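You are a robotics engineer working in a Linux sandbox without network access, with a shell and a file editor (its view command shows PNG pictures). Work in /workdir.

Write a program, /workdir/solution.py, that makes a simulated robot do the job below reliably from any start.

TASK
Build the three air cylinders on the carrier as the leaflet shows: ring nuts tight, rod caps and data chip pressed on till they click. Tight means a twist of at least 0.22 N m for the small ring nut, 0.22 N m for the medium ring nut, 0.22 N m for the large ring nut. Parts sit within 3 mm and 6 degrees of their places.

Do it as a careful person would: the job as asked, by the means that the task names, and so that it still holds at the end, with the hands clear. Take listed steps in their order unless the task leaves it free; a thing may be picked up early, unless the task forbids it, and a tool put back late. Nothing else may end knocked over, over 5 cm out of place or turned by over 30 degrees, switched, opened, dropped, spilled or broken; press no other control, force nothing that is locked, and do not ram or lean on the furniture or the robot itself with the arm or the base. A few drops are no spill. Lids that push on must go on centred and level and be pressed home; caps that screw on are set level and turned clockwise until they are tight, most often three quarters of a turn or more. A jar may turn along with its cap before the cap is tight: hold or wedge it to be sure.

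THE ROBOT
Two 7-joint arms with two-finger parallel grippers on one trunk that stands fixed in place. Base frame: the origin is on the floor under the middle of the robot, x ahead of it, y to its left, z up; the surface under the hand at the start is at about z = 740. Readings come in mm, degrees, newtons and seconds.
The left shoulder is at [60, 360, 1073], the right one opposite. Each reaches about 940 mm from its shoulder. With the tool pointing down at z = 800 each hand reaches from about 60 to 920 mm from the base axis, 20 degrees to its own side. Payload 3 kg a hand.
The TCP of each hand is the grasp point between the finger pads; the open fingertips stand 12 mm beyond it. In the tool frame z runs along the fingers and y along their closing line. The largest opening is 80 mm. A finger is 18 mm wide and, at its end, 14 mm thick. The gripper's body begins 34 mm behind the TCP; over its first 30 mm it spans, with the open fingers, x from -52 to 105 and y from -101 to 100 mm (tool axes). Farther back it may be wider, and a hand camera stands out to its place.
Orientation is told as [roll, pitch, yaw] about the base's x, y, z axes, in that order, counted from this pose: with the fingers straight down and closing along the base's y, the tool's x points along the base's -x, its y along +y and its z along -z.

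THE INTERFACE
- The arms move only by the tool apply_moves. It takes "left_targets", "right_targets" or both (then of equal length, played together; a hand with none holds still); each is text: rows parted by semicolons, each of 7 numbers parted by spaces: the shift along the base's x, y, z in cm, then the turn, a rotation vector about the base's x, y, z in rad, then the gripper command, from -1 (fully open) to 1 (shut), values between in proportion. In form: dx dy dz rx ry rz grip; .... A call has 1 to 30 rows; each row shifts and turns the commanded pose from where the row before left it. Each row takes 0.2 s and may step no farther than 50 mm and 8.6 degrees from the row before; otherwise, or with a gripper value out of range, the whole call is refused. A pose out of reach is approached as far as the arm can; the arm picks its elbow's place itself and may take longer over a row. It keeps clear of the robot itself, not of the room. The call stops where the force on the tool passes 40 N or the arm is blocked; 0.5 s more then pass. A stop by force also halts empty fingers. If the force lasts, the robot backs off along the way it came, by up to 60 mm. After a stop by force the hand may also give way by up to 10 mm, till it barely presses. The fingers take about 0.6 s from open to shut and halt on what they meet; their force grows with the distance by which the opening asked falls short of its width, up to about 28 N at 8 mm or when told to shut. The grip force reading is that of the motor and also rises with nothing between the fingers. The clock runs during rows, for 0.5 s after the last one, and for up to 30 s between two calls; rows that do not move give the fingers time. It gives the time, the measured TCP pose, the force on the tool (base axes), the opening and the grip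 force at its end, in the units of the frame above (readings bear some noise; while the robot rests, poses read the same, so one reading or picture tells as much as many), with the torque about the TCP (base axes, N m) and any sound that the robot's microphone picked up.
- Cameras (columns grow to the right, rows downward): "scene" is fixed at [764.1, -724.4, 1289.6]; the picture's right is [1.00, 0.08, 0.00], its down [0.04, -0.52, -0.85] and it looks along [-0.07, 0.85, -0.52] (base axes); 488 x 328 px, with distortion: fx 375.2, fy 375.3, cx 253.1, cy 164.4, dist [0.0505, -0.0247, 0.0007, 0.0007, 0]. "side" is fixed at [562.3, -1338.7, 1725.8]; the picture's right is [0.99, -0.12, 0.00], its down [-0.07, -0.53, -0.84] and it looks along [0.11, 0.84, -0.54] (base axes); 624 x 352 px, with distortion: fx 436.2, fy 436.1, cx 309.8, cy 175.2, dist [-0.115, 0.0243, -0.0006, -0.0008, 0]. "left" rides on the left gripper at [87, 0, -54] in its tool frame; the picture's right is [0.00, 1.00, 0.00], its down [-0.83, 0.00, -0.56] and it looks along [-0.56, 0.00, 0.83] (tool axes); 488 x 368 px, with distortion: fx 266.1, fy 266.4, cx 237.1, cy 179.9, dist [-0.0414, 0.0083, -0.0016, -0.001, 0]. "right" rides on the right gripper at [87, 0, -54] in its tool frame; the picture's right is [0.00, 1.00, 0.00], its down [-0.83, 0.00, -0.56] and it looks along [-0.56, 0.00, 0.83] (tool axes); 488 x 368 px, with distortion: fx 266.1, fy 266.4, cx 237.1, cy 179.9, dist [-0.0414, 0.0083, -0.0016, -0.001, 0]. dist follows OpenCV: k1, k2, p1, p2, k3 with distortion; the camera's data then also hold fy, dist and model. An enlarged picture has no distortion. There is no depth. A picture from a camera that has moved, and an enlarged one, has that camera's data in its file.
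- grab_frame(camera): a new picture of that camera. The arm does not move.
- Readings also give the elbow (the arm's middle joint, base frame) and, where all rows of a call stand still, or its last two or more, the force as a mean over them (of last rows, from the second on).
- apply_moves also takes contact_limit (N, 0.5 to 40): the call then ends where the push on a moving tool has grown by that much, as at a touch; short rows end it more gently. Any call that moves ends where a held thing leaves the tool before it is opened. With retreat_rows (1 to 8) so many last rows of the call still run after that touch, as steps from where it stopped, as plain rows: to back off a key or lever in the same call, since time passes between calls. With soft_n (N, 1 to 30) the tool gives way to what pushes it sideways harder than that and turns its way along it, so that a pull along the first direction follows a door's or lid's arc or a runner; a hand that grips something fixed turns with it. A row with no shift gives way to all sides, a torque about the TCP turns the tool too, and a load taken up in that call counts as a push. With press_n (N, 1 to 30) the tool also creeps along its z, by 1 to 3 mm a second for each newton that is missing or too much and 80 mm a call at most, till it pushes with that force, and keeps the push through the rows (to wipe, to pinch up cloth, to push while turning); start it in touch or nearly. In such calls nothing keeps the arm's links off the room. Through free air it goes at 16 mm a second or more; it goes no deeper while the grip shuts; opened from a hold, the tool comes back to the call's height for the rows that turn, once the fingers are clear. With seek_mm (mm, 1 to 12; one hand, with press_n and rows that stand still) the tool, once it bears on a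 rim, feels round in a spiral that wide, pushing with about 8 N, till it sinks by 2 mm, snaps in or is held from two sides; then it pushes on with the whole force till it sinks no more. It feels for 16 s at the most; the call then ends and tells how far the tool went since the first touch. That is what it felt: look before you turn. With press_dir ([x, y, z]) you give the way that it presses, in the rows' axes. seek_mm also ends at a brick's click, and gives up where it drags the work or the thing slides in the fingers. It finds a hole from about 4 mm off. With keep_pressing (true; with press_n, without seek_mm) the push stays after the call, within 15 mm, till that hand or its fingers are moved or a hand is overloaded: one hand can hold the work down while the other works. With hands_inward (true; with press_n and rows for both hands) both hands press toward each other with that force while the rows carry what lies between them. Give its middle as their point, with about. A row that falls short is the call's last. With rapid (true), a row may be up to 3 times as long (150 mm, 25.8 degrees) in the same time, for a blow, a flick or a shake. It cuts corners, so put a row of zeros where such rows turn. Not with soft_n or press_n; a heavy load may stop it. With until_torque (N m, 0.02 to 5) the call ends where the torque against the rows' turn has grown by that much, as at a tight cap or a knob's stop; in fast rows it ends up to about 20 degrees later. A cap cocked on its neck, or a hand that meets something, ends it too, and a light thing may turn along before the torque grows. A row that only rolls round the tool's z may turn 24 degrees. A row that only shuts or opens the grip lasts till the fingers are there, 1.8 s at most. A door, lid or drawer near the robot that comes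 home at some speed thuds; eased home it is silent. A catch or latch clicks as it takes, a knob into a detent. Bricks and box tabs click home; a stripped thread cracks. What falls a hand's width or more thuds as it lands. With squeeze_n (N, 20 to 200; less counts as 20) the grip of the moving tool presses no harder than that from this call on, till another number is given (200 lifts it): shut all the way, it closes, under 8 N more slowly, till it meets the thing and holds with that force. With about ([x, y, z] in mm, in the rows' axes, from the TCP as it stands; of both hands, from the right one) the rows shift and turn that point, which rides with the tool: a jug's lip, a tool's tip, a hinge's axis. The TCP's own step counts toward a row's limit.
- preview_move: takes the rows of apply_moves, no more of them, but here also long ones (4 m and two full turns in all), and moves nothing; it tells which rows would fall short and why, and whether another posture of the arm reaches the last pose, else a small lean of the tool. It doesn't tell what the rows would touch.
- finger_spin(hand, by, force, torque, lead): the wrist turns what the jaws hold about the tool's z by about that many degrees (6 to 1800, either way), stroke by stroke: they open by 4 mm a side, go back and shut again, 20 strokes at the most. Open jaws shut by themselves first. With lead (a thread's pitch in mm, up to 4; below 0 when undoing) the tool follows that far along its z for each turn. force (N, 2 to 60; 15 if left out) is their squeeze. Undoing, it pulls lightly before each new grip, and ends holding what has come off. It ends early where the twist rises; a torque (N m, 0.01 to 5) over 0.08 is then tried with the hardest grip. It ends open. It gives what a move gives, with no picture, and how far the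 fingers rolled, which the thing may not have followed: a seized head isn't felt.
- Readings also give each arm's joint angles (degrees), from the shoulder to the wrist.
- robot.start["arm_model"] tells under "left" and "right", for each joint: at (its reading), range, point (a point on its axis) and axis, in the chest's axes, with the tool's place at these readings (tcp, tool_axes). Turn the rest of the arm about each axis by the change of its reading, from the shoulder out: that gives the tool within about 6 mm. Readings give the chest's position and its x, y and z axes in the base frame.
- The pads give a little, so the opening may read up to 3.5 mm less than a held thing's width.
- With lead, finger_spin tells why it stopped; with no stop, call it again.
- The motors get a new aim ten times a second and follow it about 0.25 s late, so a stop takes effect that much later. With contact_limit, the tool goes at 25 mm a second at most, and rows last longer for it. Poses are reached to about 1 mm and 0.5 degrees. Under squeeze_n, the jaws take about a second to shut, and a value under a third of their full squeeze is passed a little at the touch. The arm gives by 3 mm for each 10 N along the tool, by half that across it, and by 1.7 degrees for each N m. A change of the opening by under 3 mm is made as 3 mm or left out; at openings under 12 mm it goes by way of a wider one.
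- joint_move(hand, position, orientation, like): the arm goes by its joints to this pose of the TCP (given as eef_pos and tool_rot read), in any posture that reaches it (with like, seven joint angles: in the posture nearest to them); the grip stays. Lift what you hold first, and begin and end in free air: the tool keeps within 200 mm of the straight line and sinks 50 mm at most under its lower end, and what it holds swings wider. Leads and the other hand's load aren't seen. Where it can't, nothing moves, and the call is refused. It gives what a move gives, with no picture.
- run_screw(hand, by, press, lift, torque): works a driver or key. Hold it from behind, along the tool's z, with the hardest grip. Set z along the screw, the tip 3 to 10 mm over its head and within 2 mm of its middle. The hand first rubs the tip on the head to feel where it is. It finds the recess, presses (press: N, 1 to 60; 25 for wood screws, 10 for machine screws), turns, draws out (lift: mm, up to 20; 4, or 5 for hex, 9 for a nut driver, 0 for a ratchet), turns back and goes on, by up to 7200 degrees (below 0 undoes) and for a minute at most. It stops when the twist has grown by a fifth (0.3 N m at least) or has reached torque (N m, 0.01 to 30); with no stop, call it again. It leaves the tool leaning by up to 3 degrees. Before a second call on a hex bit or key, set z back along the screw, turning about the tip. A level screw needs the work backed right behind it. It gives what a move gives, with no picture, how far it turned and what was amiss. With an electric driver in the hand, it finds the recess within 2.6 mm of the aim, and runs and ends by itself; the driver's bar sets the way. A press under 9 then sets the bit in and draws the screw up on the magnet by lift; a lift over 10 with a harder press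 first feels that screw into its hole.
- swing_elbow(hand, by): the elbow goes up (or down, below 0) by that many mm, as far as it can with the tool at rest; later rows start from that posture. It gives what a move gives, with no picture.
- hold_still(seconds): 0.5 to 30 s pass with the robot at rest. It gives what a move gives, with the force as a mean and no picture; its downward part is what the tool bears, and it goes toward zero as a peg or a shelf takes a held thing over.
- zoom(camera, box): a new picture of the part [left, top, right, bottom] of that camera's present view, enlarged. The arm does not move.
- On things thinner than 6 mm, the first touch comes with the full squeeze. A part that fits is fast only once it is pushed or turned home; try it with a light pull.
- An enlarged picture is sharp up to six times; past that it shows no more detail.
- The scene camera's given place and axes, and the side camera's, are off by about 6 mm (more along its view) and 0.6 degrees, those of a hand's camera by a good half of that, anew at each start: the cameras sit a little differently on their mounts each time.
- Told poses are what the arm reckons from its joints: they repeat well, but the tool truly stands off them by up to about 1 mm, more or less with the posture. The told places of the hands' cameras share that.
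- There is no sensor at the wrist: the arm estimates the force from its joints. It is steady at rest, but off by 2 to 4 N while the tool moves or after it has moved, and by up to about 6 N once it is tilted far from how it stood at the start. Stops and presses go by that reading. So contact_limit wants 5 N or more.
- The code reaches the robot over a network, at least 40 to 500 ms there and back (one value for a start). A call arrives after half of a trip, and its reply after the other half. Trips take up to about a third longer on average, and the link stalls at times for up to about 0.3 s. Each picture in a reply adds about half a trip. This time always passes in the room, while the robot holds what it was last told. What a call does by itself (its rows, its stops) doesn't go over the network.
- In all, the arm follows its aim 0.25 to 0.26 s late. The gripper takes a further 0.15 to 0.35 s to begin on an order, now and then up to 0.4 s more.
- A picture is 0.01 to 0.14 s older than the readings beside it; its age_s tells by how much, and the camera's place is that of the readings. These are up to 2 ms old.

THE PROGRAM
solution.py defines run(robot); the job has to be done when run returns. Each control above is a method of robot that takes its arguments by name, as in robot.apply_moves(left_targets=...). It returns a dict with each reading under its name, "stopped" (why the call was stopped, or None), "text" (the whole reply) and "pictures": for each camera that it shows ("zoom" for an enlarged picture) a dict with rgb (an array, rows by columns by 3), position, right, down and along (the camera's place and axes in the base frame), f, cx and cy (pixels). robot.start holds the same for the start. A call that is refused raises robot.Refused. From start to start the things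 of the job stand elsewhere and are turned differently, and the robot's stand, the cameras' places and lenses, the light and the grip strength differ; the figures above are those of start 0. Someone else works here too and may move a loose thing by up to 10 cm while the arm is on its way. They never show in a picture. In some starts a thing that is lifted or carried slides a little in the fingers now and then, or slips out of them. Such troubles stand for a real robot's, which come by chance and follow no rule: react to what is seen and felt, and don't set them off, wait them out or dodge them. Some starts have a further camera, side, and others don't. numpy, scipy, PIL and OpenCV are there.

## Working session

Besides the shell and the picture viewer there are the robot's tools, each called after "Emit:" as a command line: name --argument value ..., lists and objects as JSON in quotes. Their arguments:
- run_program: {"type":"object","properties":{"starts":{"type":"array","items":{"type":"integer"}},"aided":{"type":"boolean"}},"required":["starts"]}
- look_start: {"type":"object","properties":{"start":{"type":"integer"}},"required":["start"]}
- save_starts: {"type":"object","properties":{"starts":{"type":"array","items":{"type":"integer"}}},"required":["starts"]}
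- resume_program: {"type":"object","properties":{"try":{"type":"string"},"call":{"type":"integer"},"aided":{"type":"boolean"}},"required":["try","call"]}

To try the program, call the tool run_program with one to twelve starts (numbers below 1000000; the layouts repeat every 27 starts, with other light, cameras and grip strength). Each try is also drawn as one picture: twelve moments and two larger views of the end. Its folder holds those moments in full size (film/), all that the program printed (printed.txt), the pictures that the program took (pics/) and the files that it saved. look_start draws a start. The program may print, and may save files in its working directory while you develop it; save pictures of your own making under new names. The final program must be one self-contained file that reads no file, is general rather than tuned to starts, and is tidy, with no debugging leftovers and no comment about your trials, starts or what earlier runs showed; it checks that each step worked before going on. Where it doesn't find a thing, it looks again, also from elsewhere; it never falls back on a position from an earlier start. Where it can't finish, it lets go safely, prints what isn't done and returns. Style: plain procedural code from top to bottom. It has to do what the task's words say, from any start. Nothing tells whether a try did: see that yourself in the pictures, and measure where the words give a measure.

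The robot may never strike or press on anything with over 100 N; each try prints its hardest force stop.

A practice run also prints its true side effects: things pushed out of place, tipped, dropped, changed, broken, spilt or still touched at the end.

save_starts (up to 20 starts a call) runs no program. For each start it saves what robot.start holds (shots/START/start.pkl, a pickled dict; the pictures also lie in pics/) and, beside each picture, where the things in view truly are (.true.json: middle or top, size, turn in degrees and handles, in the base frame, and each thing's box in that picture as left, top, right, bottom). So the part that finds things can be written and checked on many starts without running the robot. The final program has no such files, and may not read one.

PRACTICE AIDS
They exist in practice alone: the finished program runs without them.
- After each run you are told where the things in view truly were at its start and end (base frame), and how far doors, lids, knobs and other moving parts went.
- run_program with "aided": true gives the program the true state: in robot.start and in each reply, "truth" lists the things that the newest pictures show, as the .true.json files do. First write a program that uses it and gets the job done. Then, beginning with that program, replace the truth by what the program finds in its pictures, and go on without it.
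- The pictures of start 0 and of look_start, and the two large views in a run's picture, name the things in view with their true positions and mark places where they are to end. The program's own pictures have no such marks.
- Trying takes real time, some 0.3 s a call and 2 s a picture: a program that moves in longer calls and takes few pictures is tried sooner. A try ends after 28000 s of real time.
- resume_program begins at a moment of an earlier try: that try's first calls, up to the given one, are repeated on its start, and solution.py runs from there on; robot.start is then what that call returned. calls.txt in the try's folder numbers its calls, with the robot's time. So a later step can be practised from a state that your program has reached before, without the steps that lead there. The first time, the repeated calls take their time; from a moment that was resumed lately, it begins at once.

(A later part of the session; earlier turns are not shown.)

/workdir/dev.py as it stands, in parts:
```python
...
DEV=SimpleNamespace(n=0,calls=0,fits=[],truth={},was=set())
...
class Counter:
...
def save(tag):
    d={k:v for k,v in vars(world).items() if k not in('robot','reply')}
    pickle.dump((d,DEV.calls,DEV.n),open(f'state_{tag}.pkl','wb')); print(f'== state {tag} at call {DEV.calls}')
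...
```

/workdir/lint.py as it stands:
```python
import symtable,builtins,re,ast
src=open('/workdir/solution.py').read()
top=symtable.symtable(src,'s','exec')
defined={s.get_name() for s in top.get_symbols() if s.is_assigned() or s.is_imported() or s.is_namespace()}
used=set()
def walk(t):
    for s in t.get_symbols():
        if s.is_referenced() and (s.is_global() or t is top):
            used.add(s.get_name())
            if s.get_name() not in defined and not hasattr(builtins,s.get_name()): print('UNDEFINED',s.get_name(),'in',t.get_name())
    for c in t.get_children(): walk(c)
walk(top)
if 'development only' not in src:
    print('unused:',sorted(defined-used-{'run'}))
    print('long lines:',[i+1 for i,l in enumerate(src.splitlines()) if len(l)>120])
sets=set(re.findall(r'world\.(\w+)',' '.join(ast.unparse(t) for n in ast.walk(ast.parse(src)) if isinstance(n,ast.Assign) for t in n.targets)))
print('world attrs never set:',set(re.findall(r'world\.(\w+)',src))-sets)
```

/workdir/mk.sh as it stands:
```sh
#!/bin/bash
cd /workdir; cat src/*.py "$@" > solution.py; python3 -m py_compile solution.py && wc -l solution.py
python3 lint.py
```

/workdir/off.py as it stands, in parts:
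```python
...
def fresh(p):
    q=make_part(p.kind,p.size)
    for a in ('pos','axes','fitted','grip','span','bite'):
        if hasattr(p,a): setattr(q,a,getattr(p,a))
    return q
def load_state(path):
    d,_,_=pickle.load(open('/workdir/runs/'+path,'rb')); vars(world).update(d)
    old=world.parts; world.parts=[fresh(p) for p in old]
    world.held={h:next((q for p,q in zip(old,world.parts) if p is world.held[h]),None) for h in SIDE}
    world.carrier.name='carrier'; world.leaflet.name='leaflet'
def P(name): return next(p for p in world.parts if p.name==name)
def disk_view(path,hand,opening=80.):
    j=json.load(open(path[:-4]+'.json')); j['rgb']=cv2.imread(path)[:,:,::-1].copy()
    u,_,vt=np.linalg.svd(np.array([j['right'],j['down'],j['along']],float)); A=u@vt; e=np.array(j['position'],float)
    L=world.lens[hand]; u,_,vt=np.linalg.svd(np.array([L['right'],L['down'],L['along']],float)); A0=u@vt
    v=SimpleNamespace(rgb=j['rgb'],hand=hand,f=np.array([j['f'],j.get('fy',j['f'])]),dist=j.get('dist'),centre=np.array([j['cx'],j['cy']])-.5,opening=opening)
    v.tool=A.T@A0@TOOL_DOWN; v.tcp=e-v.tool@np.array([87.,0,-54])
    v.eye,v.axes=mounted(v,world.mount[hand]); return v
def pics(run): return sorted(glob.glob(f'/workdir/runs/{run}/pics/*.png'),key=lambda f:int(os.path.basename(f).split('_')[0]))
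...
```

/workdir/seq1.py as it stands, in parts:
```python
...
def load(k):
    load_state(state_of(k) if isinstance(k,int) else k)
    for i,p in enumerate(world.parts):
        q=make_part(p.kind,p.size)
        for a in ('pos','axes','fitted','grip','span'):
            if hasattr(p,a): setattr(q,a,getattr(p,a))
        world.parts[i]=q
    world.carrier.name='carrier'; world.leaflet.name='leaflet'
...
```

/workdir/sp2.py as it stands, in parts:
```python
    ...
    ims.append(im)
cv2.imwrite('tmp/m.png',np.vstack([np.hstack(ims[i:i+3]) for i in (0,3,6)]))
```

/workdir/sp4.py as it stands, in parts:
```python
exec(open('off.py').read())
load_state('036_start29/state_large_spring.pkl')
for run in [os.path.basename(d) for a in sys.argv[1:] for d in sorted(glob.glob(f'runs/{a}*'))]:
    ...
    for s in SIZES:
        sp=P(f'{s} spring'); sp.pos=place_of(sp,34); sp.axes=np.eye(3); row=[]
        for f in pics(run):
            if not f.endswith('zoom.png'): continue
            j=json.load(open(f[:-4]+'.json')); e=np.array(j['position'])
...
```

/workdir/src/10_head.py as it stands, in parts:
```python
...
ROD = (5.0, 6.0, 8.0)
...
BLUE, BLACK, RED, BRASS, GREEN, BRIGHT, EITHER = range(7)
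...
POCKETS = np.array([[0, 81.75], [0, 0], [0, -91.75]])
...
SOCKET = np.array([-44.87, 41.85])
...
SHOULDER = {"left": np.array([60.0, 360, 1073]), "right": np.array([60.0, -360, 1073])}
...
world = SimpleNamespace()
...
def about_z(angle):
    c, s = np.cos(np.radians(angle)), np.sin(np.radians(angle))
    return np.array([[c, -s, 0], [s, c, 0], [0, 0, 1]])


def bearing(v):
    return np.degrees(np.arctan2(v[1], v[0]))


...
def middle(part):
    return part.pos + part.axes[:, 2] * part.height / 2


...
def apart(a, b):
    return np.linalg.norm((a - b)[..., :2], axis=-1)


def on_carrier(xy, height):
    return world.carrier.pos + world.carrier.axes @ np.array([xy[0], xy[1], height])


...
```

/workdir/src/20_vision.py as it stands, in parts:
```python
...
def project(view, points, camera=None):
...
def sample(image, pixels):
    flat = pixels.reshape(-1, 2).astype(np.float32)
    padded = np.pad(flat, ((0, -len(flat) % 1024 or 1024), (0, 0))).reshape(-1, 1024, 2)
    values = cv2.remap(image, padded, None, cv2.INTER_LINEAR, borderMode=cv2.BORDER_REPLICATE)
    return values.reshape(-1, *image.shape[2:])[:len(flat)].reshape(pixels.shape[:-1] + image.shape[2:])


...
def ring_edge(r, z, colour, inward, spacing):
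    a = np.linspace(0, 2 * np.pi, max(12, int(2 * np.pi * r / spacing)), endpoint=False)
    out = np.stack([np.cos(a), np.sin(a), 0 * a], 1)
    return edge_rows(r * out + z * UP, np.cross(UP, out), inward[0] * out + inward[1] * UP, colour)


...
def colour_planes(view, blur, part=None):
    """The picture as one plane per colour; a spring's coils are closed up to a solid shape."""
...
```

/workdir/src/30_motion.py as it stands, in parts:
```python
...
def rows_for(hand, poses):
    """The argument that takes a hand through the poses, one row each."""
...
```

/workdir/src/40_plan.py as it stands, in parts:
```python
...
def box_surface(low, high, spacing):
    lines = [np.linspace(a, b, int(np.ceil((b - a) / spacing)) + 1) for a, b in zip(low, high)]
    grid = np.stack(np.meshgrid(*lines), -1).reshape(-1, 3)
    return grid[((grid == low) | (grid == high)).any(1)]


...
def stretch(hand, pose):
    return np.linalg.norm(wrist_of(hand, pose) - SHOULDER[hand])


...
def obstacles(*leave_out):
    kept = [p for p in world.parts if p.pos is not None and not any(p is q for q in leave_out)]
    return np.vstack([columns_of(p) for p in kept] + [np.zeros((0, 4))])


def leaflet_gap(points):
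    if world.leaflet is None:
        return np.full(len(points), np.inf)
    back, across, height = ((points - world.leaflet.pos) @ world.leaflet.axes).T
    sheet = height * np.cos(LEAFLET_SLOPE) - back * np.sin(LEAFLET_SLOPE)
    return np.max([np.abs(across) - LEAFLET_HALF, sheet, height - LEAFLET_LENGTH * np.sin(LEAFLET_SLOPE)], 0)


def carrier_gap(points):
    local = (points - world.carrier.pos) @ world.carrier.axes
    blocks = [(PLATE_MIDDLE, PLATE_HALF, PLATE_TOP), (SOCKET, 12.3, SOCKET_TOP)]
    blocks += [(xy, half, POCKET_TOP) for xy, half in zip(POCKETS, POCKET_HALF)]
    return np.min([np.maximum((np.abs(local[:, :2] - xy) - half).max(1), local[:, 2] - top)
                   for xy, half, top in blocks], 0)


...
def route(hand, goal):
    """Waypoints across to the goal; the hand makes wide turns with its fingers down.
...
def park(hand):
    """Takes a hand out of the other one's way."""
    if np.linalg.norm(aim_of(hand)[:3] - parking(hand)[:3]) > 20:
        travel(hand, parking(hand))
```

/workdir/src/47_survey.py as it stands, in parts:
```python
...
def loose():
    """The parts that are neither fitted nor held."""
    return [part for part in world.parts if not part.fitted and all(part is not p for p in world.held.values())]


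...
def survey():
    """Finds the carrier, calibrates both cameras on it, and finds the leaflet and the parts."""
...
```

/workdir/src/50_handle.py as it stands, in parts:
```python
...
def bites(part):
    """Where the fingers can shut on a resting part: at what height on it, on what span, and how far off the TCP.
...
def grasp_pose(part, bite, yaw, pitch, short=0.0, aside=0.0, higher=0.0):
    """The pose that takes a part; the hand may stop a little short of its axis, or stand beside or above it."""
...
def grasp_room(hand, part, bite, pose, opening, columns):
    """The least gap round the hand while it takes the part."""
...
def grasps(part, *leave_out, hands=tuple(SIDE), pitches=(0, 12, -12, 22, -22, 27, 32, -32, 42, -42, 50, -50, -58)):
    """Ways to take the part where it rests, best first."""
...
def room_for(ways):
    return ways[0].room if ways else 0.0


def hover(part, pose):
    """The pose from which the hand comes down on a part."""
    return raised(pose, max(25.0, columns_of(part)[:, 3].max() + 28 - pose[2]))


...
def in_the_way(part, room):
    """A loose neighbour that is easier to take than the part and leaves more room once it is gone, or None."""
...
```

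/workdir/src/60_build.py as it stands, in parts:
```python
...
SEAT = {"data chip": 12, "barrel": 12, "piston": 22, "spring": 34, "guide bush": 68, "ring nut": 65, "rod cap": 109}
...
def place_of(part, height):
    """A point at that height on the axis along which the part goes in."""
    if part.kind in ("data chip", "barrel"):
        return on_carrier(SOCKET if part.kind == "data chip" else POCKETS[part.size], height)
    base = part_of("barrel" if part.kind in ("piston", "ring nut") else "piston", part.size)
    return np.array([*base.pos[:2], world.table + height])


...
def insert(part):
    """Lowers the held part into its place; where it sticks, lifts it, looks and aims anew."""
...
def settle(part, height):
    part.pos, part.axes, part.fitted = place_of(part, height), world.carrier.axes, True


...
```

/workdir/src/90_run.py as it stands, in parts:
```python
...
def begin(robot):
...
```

```bash
cd /workdir && cat > mv1.py <<'EOF'
exec(open('off.py').read())
from multiprocessing import Pool
S={}
for f in sorted(glob.glob('runs/0[2-4]*/state_survey.pkl')):
    if int(f[5:8])>=28: S[int(f.split('start')[1].split('/')[0])%27]=f[5:]
W=np.array([3,5,5,2,1,1,1,1,2,1,1,1,1,2,1,2,1,1,1.]); W/=W.sum()
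def setup(seed):
    rng=np.random.default_rng(seed); lay=list(S)[seed%len(S)]; load_state(S[lay])
    i=rng.choice(19,p=W); p=world.parts[i]
    for q in world.parts[:i]:
        q.pos=on_carrier(SOCKET if q.kind=='data chip' else POCKETS[q.size],SEAT[q.kind]); q.axes=np.eye(3); q.fitted=True
    cols=obstacles(p); p0=p.pos.copy()
    for _ in range(200):
        pos=p0+about_z(rng.uniform(0,360))[:,0]*rng.uniform(55,100)
        if min((apart(cols[:,:2],pos[:2])-cols[:,2]).min(),carrier_gap(pos[None])[0],leaflet_gap(pos[None])[0],pos[0]-515)>p.radius+10: p.pos=pos; return lay,p,p0
    return lay,p,p0
def job(seed):
    lay,p,p0=setup(seed)
    room=room_for(grasps(p))
    if room<=0 and in_the_way(p,room) is None:
        return f'{seed} lay{lay} {p.name} {p0[:2].round()}->{p.pos[:2].round()} reach {min(apart(p.pos,s) for s in SHOULDER.values()):.0f} leaflet {leaflet_gap(p.pos[None])[0]:.0f} alone {room_for(grasps(p,*[q for q in loose() if q is not p])):.0f}'
if __name__=='__main__':
    print(len(S),'layouts'); N=int(sys.argv[1])
    with Pool(2) as pool: R=[r for r in pool.map(job,range(N),8) if r]
    print('\n'.join(R)); print(len(R),'of',N)
EOF
time OMP_NUM_THREADS=1 python3 mv1.py 1500
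```

```text
25 layouts
80 lay2 large guide bush [910. 373.]->[966. 379.] reach 906 leaflet 82 alone 0
82 lay21 large rod cap [916. 487.]->[956. 436.] reach 899 leaflet 166 alone 0
84 lay23 large guide bush [923. 441.]->[995. 389.] reach 935 leaflet 119 alone 0
103 lay18 medium barrel [889.  11.]->[949. -61.] reach 938 leaflet 103 alone 0
114 lay26 large guide bush [916. 446.]->[963. 504.] reach 914 leaflet 214 alone 0
136 lay4 small barrel [920. 363.]->[975. 389.] reach 915 leaflet 115 alone 0
144 lay9 small ring nut [ 886. -148.]->[ 950. -122.] reach 921 leaflet 151 alone 0
163 lay25 small ring nut [ 866. -172.]->[ 946. -159.] reach 908 leaflet 229 alone 0
170 lay10 small ring nut [ 905. -140.]->[ 995. -164.] reach 956 leaflet 155 alone 0
315 lay5 small ring nut [878. -48.]->[929. -95.] reach 908 leaflet 176 alone 0
330 lay2 large rod cap [934. 504.]->[1015.  461.] reach 961 leaflet 175 alone 0
353 lay18 small ring nut [ 844. -156.]->[ 927. -127.] reach 898 leaflet 165 alone 0
394 lay9 small ring nut [ 886. -148.]->[ 957. -114.] reach 930 leaflet 141 alone 0
411 lay4 small barrel [920. 363.]->[1001.  305.] reach 943 leaflet 40 alone 0
420 lay10 small ring nut [ 905. -140.]->[ 998. -174.] reach 957 leaflet 165 alone 0
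473 lay13 small ring nut [862. -50.]->[857.  11.] reach 870 leaflet 80 alone 0
491 lay6 small ring nut [ 861. -106.]->[ 928. -124.] reach 899 leaflet 103 alone 0
498 lay13 small ring nut [862. -50.]->[910. -75.] reach 897 leaflet 43 alone 0
535 lay3 large rod cap [930. 536.]->[934. 603.] reach 907 leaflet 290 alone 0
536 lay4 small barrel [920. 363.]->[970. 399.] reach 911 leaflet 124 alone 0
542 lay7 large rod cap [930. 523.]->[975. 489.] reach 924 leaflet 31 alone 0
550 lay15 medium barrel [861. -27.]->[943. -81.] reach 926 leaflet 88 alone 0
569 lay9 small ring nut [ 886. -148.]->[926. -69.] reach 914 leaflet 105 alone 0
602 lay17 medium barrel [869.   8.]->[939. -52.] reach 932 leaflet 42 alone 0
653 lay18 medium barrel [889.  11.]->[924. -51.] reach 918 leaflet 89 alone 0
710 lay3 small barrel [894. 347.]->[968. 394.] reach 909 leaflet 89 alone 0
755 lay2 large guide bush [910. 373.]->[977. 341.] reach 918 leaflet 50 alone 0
800 lay15 medium barrel [861. -27.]->[936. -21.] reach 940 leaflet 80 alone 0
832 lay21 large rod cap [916. 487.]->[1013.  511.] reach 965 leaflet 234 alone 0
872 lay12 large rod cap [926. 468.]->[1016.  469.] reach 962 leaflet 145 alone 0
875 lay15 medium barrel [861. -27.]->[932. -46.] reach 927 leaflet 90 alone 0
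942 lay7 medium barrel [839. -85.]->[904. -24.] reach 909 leaflet 43 alone 0
950 lay15 medium barrel [861. -27.]->[914.  25.] reach 917 leaflet 88 alone 0
963 lay25 medium barrel [818. -37.]->[916. -49.] reach 910 leaflet 127 alone 0
1013 lay25 small ring nut [ 866. -172.]->[ 941. -132.] reach 910 leaflet 204 alone 0
1060 lay3 large rod cap [930. 536.]->[1012.  586.] reach 979 leaflet 285 alone 0
1075 lay15 small ring nut [ 893. -115.]->[ 953. -125.] reach 923 leaflet 91 alone 0
1151 lay16 large guide bush [919. 379.]->[969. 443.] reach 913 leaflet 138 alone 0
1245 lay10 small ring nut [ 905. -140.]->[ 992. -149.] reach 956 leaflet 140 alone 0
1277 lay17 medium barrel [869.   8.]->[935. -57.] reach 926 leaflet 48 alone 0
1282 lay21 large guide bush [874. 320.]->[959. 309.] reach 901 leaflet 40 alone 0
1286 lay4 small barrel [920. 363.]->[972. 388.] reach 912 leaflet 114 alone 0
1305 lay2 large rod cap [934. 504.]->[979. 454.] reach 924 leaflet 157 alone 0
1342 lay7 large rod cap [930. 523.]->[1021.  490.] reach 969 leaflet 31 alone 0
1382 lay21 large rod cap [916. 487.]->[1011.  506.] reach 962 leaflet 230 alone 0
1390 lay5 small ring nut [878. -48.]->[939. -56.] reach 930 leaflet 135 alone 0
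1392 lay7 medium barrel [839. -85.]->[908. -24.] reach 912 leaflet 43 alone 0
1400 lay15 medium barrel [861. -27.]->[916. -28.] reach 918 leaflet 99 alone 0
1425 lay15 medium barrel [861. -27.]->[951. -30.] reach 950 leaflet 70 alone 0
1475 lay15 medium barrel [861. -27.]->[913.   5.] reach 924 leaflet 93 alone 0
50 of 1500
real	4m50.717s
user	9m35.651s
sys	0m0.368s
```

```bash
cd /workdir && cat > sp5.py <<'EOF'
exec(open('off.py').read())
def coil_at(part,view):
    plane, coil = colour_planes(view, .8)[..., BRIGHT] + 6, ring_edge(part.width / 2 - .8, 33.2, EITHER, (1, 0), .7)
    coil = coil[np.abs(coil[:, :3] @ view.axes[0]) > ROD[part.size] + 1]
    sh=box_surface([-4, -4, 0], [4, 4, 0], .2); places = part.pos + sh[:, None]
    inside, on, outside = (sample(plane, project(view, places + coil[:, :3] + by * coil[:, 6:9])) for by in (-1.2, 0, 1.2))
    s=np.mean(np.log(on / np.maximum(inside, outside)), 1); return sh[s.argmax(),:2]
A=[]
for run in sorted(glob.glob('runs/036_*')+glob.glob('runs/031_start2*')+glob.glob('runs/028_*')):
    run=run[5:]
    try: load_state(f'{run}/state_large_spring.pkl')
    except FileNotFoundError: continue
    seen=set()
    for f in sorted(glob.glob(f'runs/{run}/fits/*.pkl')):
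        part,views,spread,frame,pivot,parts,res=pickle.load(open(f,'rb'))
        if part.kind!='spring' or not part.fitted or part.name in seen: continue
        seen.add(part.name); sp=fresh(part); sp.pos=np.array([*part.pos[:2],world.table+34])
        A.append([part.size,*coil_at(sp,SimpleNamespace(**views[0]))])
A=np.array(A)
for s in range(3):
    a=A[A[:,0]==s,1:]; print(s,'mean',a.mean(0),'sd',a.std(0),'radii',np.sort(np.linalg.norm(a-np.median(a,0),axis=1))[::-1][:9].round(1))
EOF
python3 sp5.py; python3 - <<'EOF'
import json,glob
for t in json.load(open(glob.glob('/workdir/shots/0/pics/*scene*.true.json')[0]))[:]:
    if 'spring' in str(t): print(t)
EOF
grep -h "LOW\|LETGO" runs/036_start29/log.txt | sed -n 15,26p | cut -c1-200
```

```text
0 mean [-0.64  0.14] sd [0.94 0.71] radii [2.6 2.3 2.2 2.  2.  1.6 1.6 1.3 1.2]
1 mean [-1.  0.] sd [0.57 0.42] radii [1.6 1.3 1.1 1.  0.8 0.8 0.7 0.7 0.7]
2 mean [-0.77  0.12] sd [0.61 0.51] radii [1.8 1.6 1.5 1.3 1.1 0.8 0.8 0.7 0.7]
LOW 0.6 [ 0.62 -0.08 21.81] [204] t=311.4 [766.6 160.7 849.6  -0.2  -0.1] F=[1.2, 0.3, 2.8] M=[-0.29, 0.36, 0.13] j=[22, 48, -8, 79, 7, 53, 12] w=11.5 gf=36.3 
LETGO left tilt 0 wound 16 bend 55 [206] t=313.8 [766.2 160.7 870.3  -0.2  -0.1] F=[0.7, -0.9, 1.4] M=[-0.1, 0.15, -0.03] j=[22, 46, -8, 79, 7, 55, 12] w=22.4 gf=0.1 
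LOW 0.6 [ 0.17  0.06 21.75] [221] t=336.6 [765.7  69.  849.3   0.1  -0.1] F=[0.9, -1.1, 1.8] M=[-0.09, 0.21, 0.07] j=[27, 55, -7, 67, 6, 59, 20] w=15.7 gf=35.6 
LETGO left tilt 0 wound 22 bend 60 [223] t=339.0 [765.9  69.4 871.    0.1  -0.1] F=[0.7, -1.6, -0.2] M=[0.01, 0.0, -0.2] j=[27, 53, -7, 67, 6, 61, 20] w=25.6 gf=0.1 
LOW -0.0 [-0.24 -0.2  55.99] [238] t=363.9 [764.3 241.8 828.8  -0.1  -0.1] F=[0.2, -0.5, 1.0] M=[-0.1, 0.05, 0.05] j=[17, 47, -9, 85, 9, 49, 5] w=17.6 gf=35.9 
LETGO left tilt 1 wound 9 bend 52 [240] t=367.2 [764.4 242.1 868.8  -0.1  -0.1] F=[0.4, 0.3, -0.5] M=[-0.13, 0.19, -0.13] j=[17, 43, -10, 86, 8, 52, 5] w=27.8 gf=0.0 
LOW -0.4 [-0.28  0.58 55.62] [254] t=391.5 [765.4 161.3 828.8  -0.1  -0.4] F=[0.8, -0.4, 0.9] M=[-0.13, 0.22, -0.02] j=[21, 50, -7, 79, 7, 52, 12] w=19.8 gf=36.0 
LETGO left tilt 0 wound 16 bend 55 [256] t=394.7 [765.3 161.2 869.4  -0.1  -0.3] F=[0.6, -0.1, 0.4] M=[-0.12, 0.1, -0.34] j=[21, 46, -7, 79, 6, 55, 12] w=29.8 gf=0.1 
LOW 0.6 [-0.04  0.18 56.64] [271] t=418.2 [764.9  69.4 829.4  -0.1  -0.2] F=[-0.5, 0.0, 1.9] M=[-0.09, 0.0, 0.15] j=[26, 57, -6, 67, 6, 57, 20] w=23.7 gf=36.3 
LETGO left tilt 1 wound 22 bend 60 [273] t=421.4 [764.6  69.  869.7  -0.1  -0.2] F=[1.4, -0.8, -1.4] M=[0.01, 0.16, -0.17] j=[27, 53, -6, 67, 6, 60, 20] w=34.6 gf=0.0 
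LOW -0.0 [ 0.44  0.22 78.96] [289] t=444.9 [766.  242.6 841.4   0.2  -0.4] F=[1.2, -0.5, 1.0] M=[-0.13, 0.35, 0.18] j=[17, 46, -9, 85, 8, 50, 5] w=18.2 gf=36.2 
LOW 0.9 [-0.16 -0.08 68.06] [290] t=447.1 [765.4 242.3 830.5   0.2  -0.4] F=[0.8, -1.1, 3.4] M=[-0.19, 0.3, 0.18] j=[17, 47, -9, 85, 8, 49, 5] w=18.2 gf=35.7 Traceback (most recent call last):
  File "<stdin>", line 2, in <module>
KeyError: slice(None, None, None)
```

```bash
cd /workdir && cat > sp6.py <<'EOF'
exec(open('off.py').read())
load_state('036_start29/state_large_spring.pkl')
ims=[]
for run,s in (('042_start55','medium'),('042_start55','large'),('042_start64','small'),('042_start61','medium'),('042_start62','large'),('042_start57','medium')):
    sp=P(f'{s} spring'); sp.pos=place_of(sp,34); sp.axes=np.eye(3); last=None
    for f in pics(run):
        if not f.endswith('zoom.png'): continue
        j=json.load(open(f[:-4]+'.json')); e=np.array(j['position'])
        if abs(apart(e,sp.pos)-87)>9: continue
        v=disk_view(f,'left')
        if apart(v.tcp,sp.pos)<9 and 125<v.tcp[2]-world.table<135 and np.linalg.norm(project(v,middle(sp))-[243.5,183.5])<70: last=v
    im=np.clip(255*(last.rgb[:,:,::-1]/255.)**.5,0,255).astype(np.uint8)[100:368,110:380].copy(); cv2.putText(im,f'{run[4:]} {s}',(4,16),0,.5,(0,255,255),1); ims.append(im)
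cv2.imwrite('tmp/m.png',np.vstack([np.hstack(ims[:3]),np.hstack(ims[3:])]))
EOF
python3 sp6.py; python3 - <<'EOF'
import json,glob
j=json.load(open(glob.glob('/workdir/shots/0/pics/*scene*.true.json')[0]))
for t in next(v for v in j.values() if isinstance(v,list)):
    if 'spring' in str(t): print(t)
EOF
```

```text
{'name': 'small spring', 'centre': [735.0, 577.0, 757.0], 'size': [19.0, 19.0, 34.0], 'yaw': -88.0, 'tilt': 0, 'foot_top_z': [740.0, 773.0], 'box': [274, 99, 279, 109]}
{'name': 'medium spring', 'centre': [611.0, -137.0, 757.0], 'size': [21.0, 21.0, 34.0], 'yaw': -117.0, 'tilt': 0, 'foot_top_z': [740.0, 773.0], 'box': [200, 224, 210, 242]}
{'name': 'large spring', 'centre': [574.0, -81.0, 757.0], 'size': [25.0, 25.0, 34.0], 'yaw': -110.0, 'tilt': 0, 'foot_top_z': [740.0, 773.0], 'box': [187, 205, 200, 224]}
```

View /workdir/tmp/m.png

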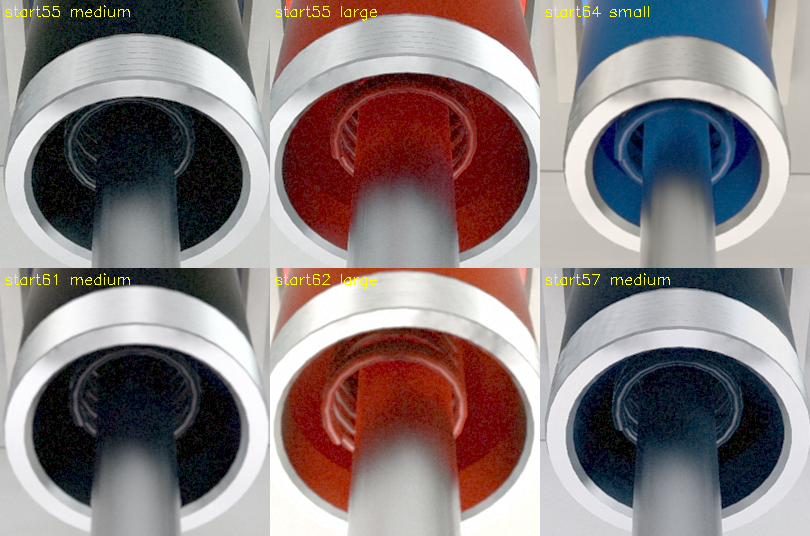

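```bash
cd /workdir && cat xr2.py; cat > xr3.py <<'EOF'
def job(robot):
    begin(Counter(robot)); DEV.calls=100
    chip=world.parts.pop(0)
    survey(); settle(chip,12); world.parts.insert(0,chip); save('ready')
    p=P('small barrel'); print('stopped: at',p.pos,apart(p.pos,SHOULDER['left']))
    b=bites(p)[0]; ahead=bearing(p.pos-SHOULDER['left'])
    park('right')
    for yaw,pitch in ((ahead,42),(ahead,50),(ahead-180,-42),(ahead-180,-50),(ahead-180,-58)):
        out=[]
        for short in (22,20,18,16,14,12,10,8,6):
            pose=grasp_pose(p,b,yaw,pitch,short,0,4)
            across=route('left',hover(p,pose)); poses=across[:-1:1+len(across)//20]+across[-1:]+[hover(p,pose),pose]
            t=world.robot.preview_move(**rows_for('left',poses))['text']
            out.append(f"{short}:{stretch('left',pose):.0f}{'x' if 'fall short' in t else 'ok'}")
            if 'fall short' in t: print(t[:300]); break
        print('stopped:',pitch,round(grasp_room('left',p,b,pose,42,obstacles(p))),' '.join(out))
EOF
./mk.sh dev.py xd.py xr3.py
```

```text
def put(p,mid,axis):
    axis=unit(np.array(axis,float)); p.axes=about_z(bearing(axis))@turn([0,np.degrees(np.arccos(axis[2])),0]); p.pos=np.array(mid,float)-axis*p.height/2
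def job(robot):
    restore(robot,'038_start50/state_large_barrel.pkl'); DEV.verbose=True
    world.aim={h:tool_of(h) for h in SIDE}; world.yaw={h:0. for h in SIDE}; world.opening['left']=40.
    p=P('small piston'); put(p,[709.1,168.3,758.3],[.71,.7,.11])
    try: build(p)
    except Trouble as t: print('stopped:',t)
    withdraw()
2024 solution.py
world attrs never set: set()
```

Emit:
resume_program --try "042_start58" --call 100

```text
start 58: the program ran to its end; ended at 147 s after 0 calls; force stops 0; side effects: none; picture: runs/043_start58/film.png
truly, at the start (base frame, mm): small barrel middle [921.0, 365.0, 771.0], turned -116.0 degrees; small piston middle [693.0, -94.0, 788.0], turned -62.0 degrees; small spring middle [745.0, 587.0, 757.0], turned -116.0 degrees; small guide bush middle [568.0, 415.0, 751.0], turned -60.0 degrees; medium barrel middle [762.0, -52.0, 771.0], turned -116.0 degrees; medium piston middle [652.0, 319.0, 788.0], turned -73.0 degrees; medium spring middle [639.0, -111.0, 757.0], turned -84.0 degrees; medium guide bush middle [697.0, 425.0, 751.0], turned -65.0 degrees; large barrel middle [641.0, 48.0, 771.0], turned -89.0 degrees; large piston middle [714.0, 347.0, 788.0], turned -72.0 degrees; large spring middle [587.0, -83.0, 757.0], turned -123.0 degrees; large guide bush middle [809.0, 443.0, 751.0], turned -105.0 degrees; small ring nut middle [796.0, -125.0, 748.0], turned -107.0 degrees; small rod cap middle [599.0, -267.0, 748.0], turned -55.0 degrees; medium ring nut middle [559.0, 528.0, 748.0], turned -105.0 degrees; medium rod cap middle [843.0, -244.0, 748.0], turned -76.0 degrees
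truly, at the end (base frame, mm): small barrel middle [978.0, 304.0, 771.0], turned -119.0 degrees; small piston middle [693.0, -94.0, 788.0], turned -62.0 degrees; small spring middle [745.0, 587.0, 757.0], turned -116.0 degrees; small guide bush middle [568.0, 415.0, 751.0], turned -60.0 degrees; medium barrel middle [762.0, -52.0, 771.0], turned -116.0 degrees; medium piston middle [652.0, 319.0, 788.0], turned -73.0 degrees; medium spring middle [639.0, -111.0, 757.0], turned -84.0 degrees; medium guide bush middle [697.0, 425.0, 751.0], turned -65.0 degrees; large barrel middle [641.0, 48.0, 771.0], turned -89.0 degrees; large piston middle [714.0, 347.0, 788.0], turned -72.0 degrees; large spring middle [587.0, -83.0, 757.0], turned -123.0 degrees; large guide bush middle [809.0, 443.0, 751.0], turned -105.0 degrees; small ring nut middle [796.0, -125.0, 748.0], turned -107.0 degrees; small rod cap middle [599.0, -267.0, 748.0], turned -55.0 degrees; medium ring nut middle [559.0, 528.0, 748.0], turned -105.0 degrees; medium rod cap middle [843.0, -244.0, 748.0], turned -76.0 degrees
stopped: CRASH KeyError('left')
cpu 0
```

```bash
cd /workdir && ./mk.sh && md5sum solution.py bak/solution_v5.py && diff -r src bak/src_v5 && echo same; wc -l solution.py
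```

```text
1895 solution.py
unused: []
long lines: []
world attrs never set: set()
dec65da3fa5559d61bd8169b99c43c06  solution.py
dec65da3fa5559d61bd8169b99c43c06  bak/solution_v5.py
same
1895 solution.py
```

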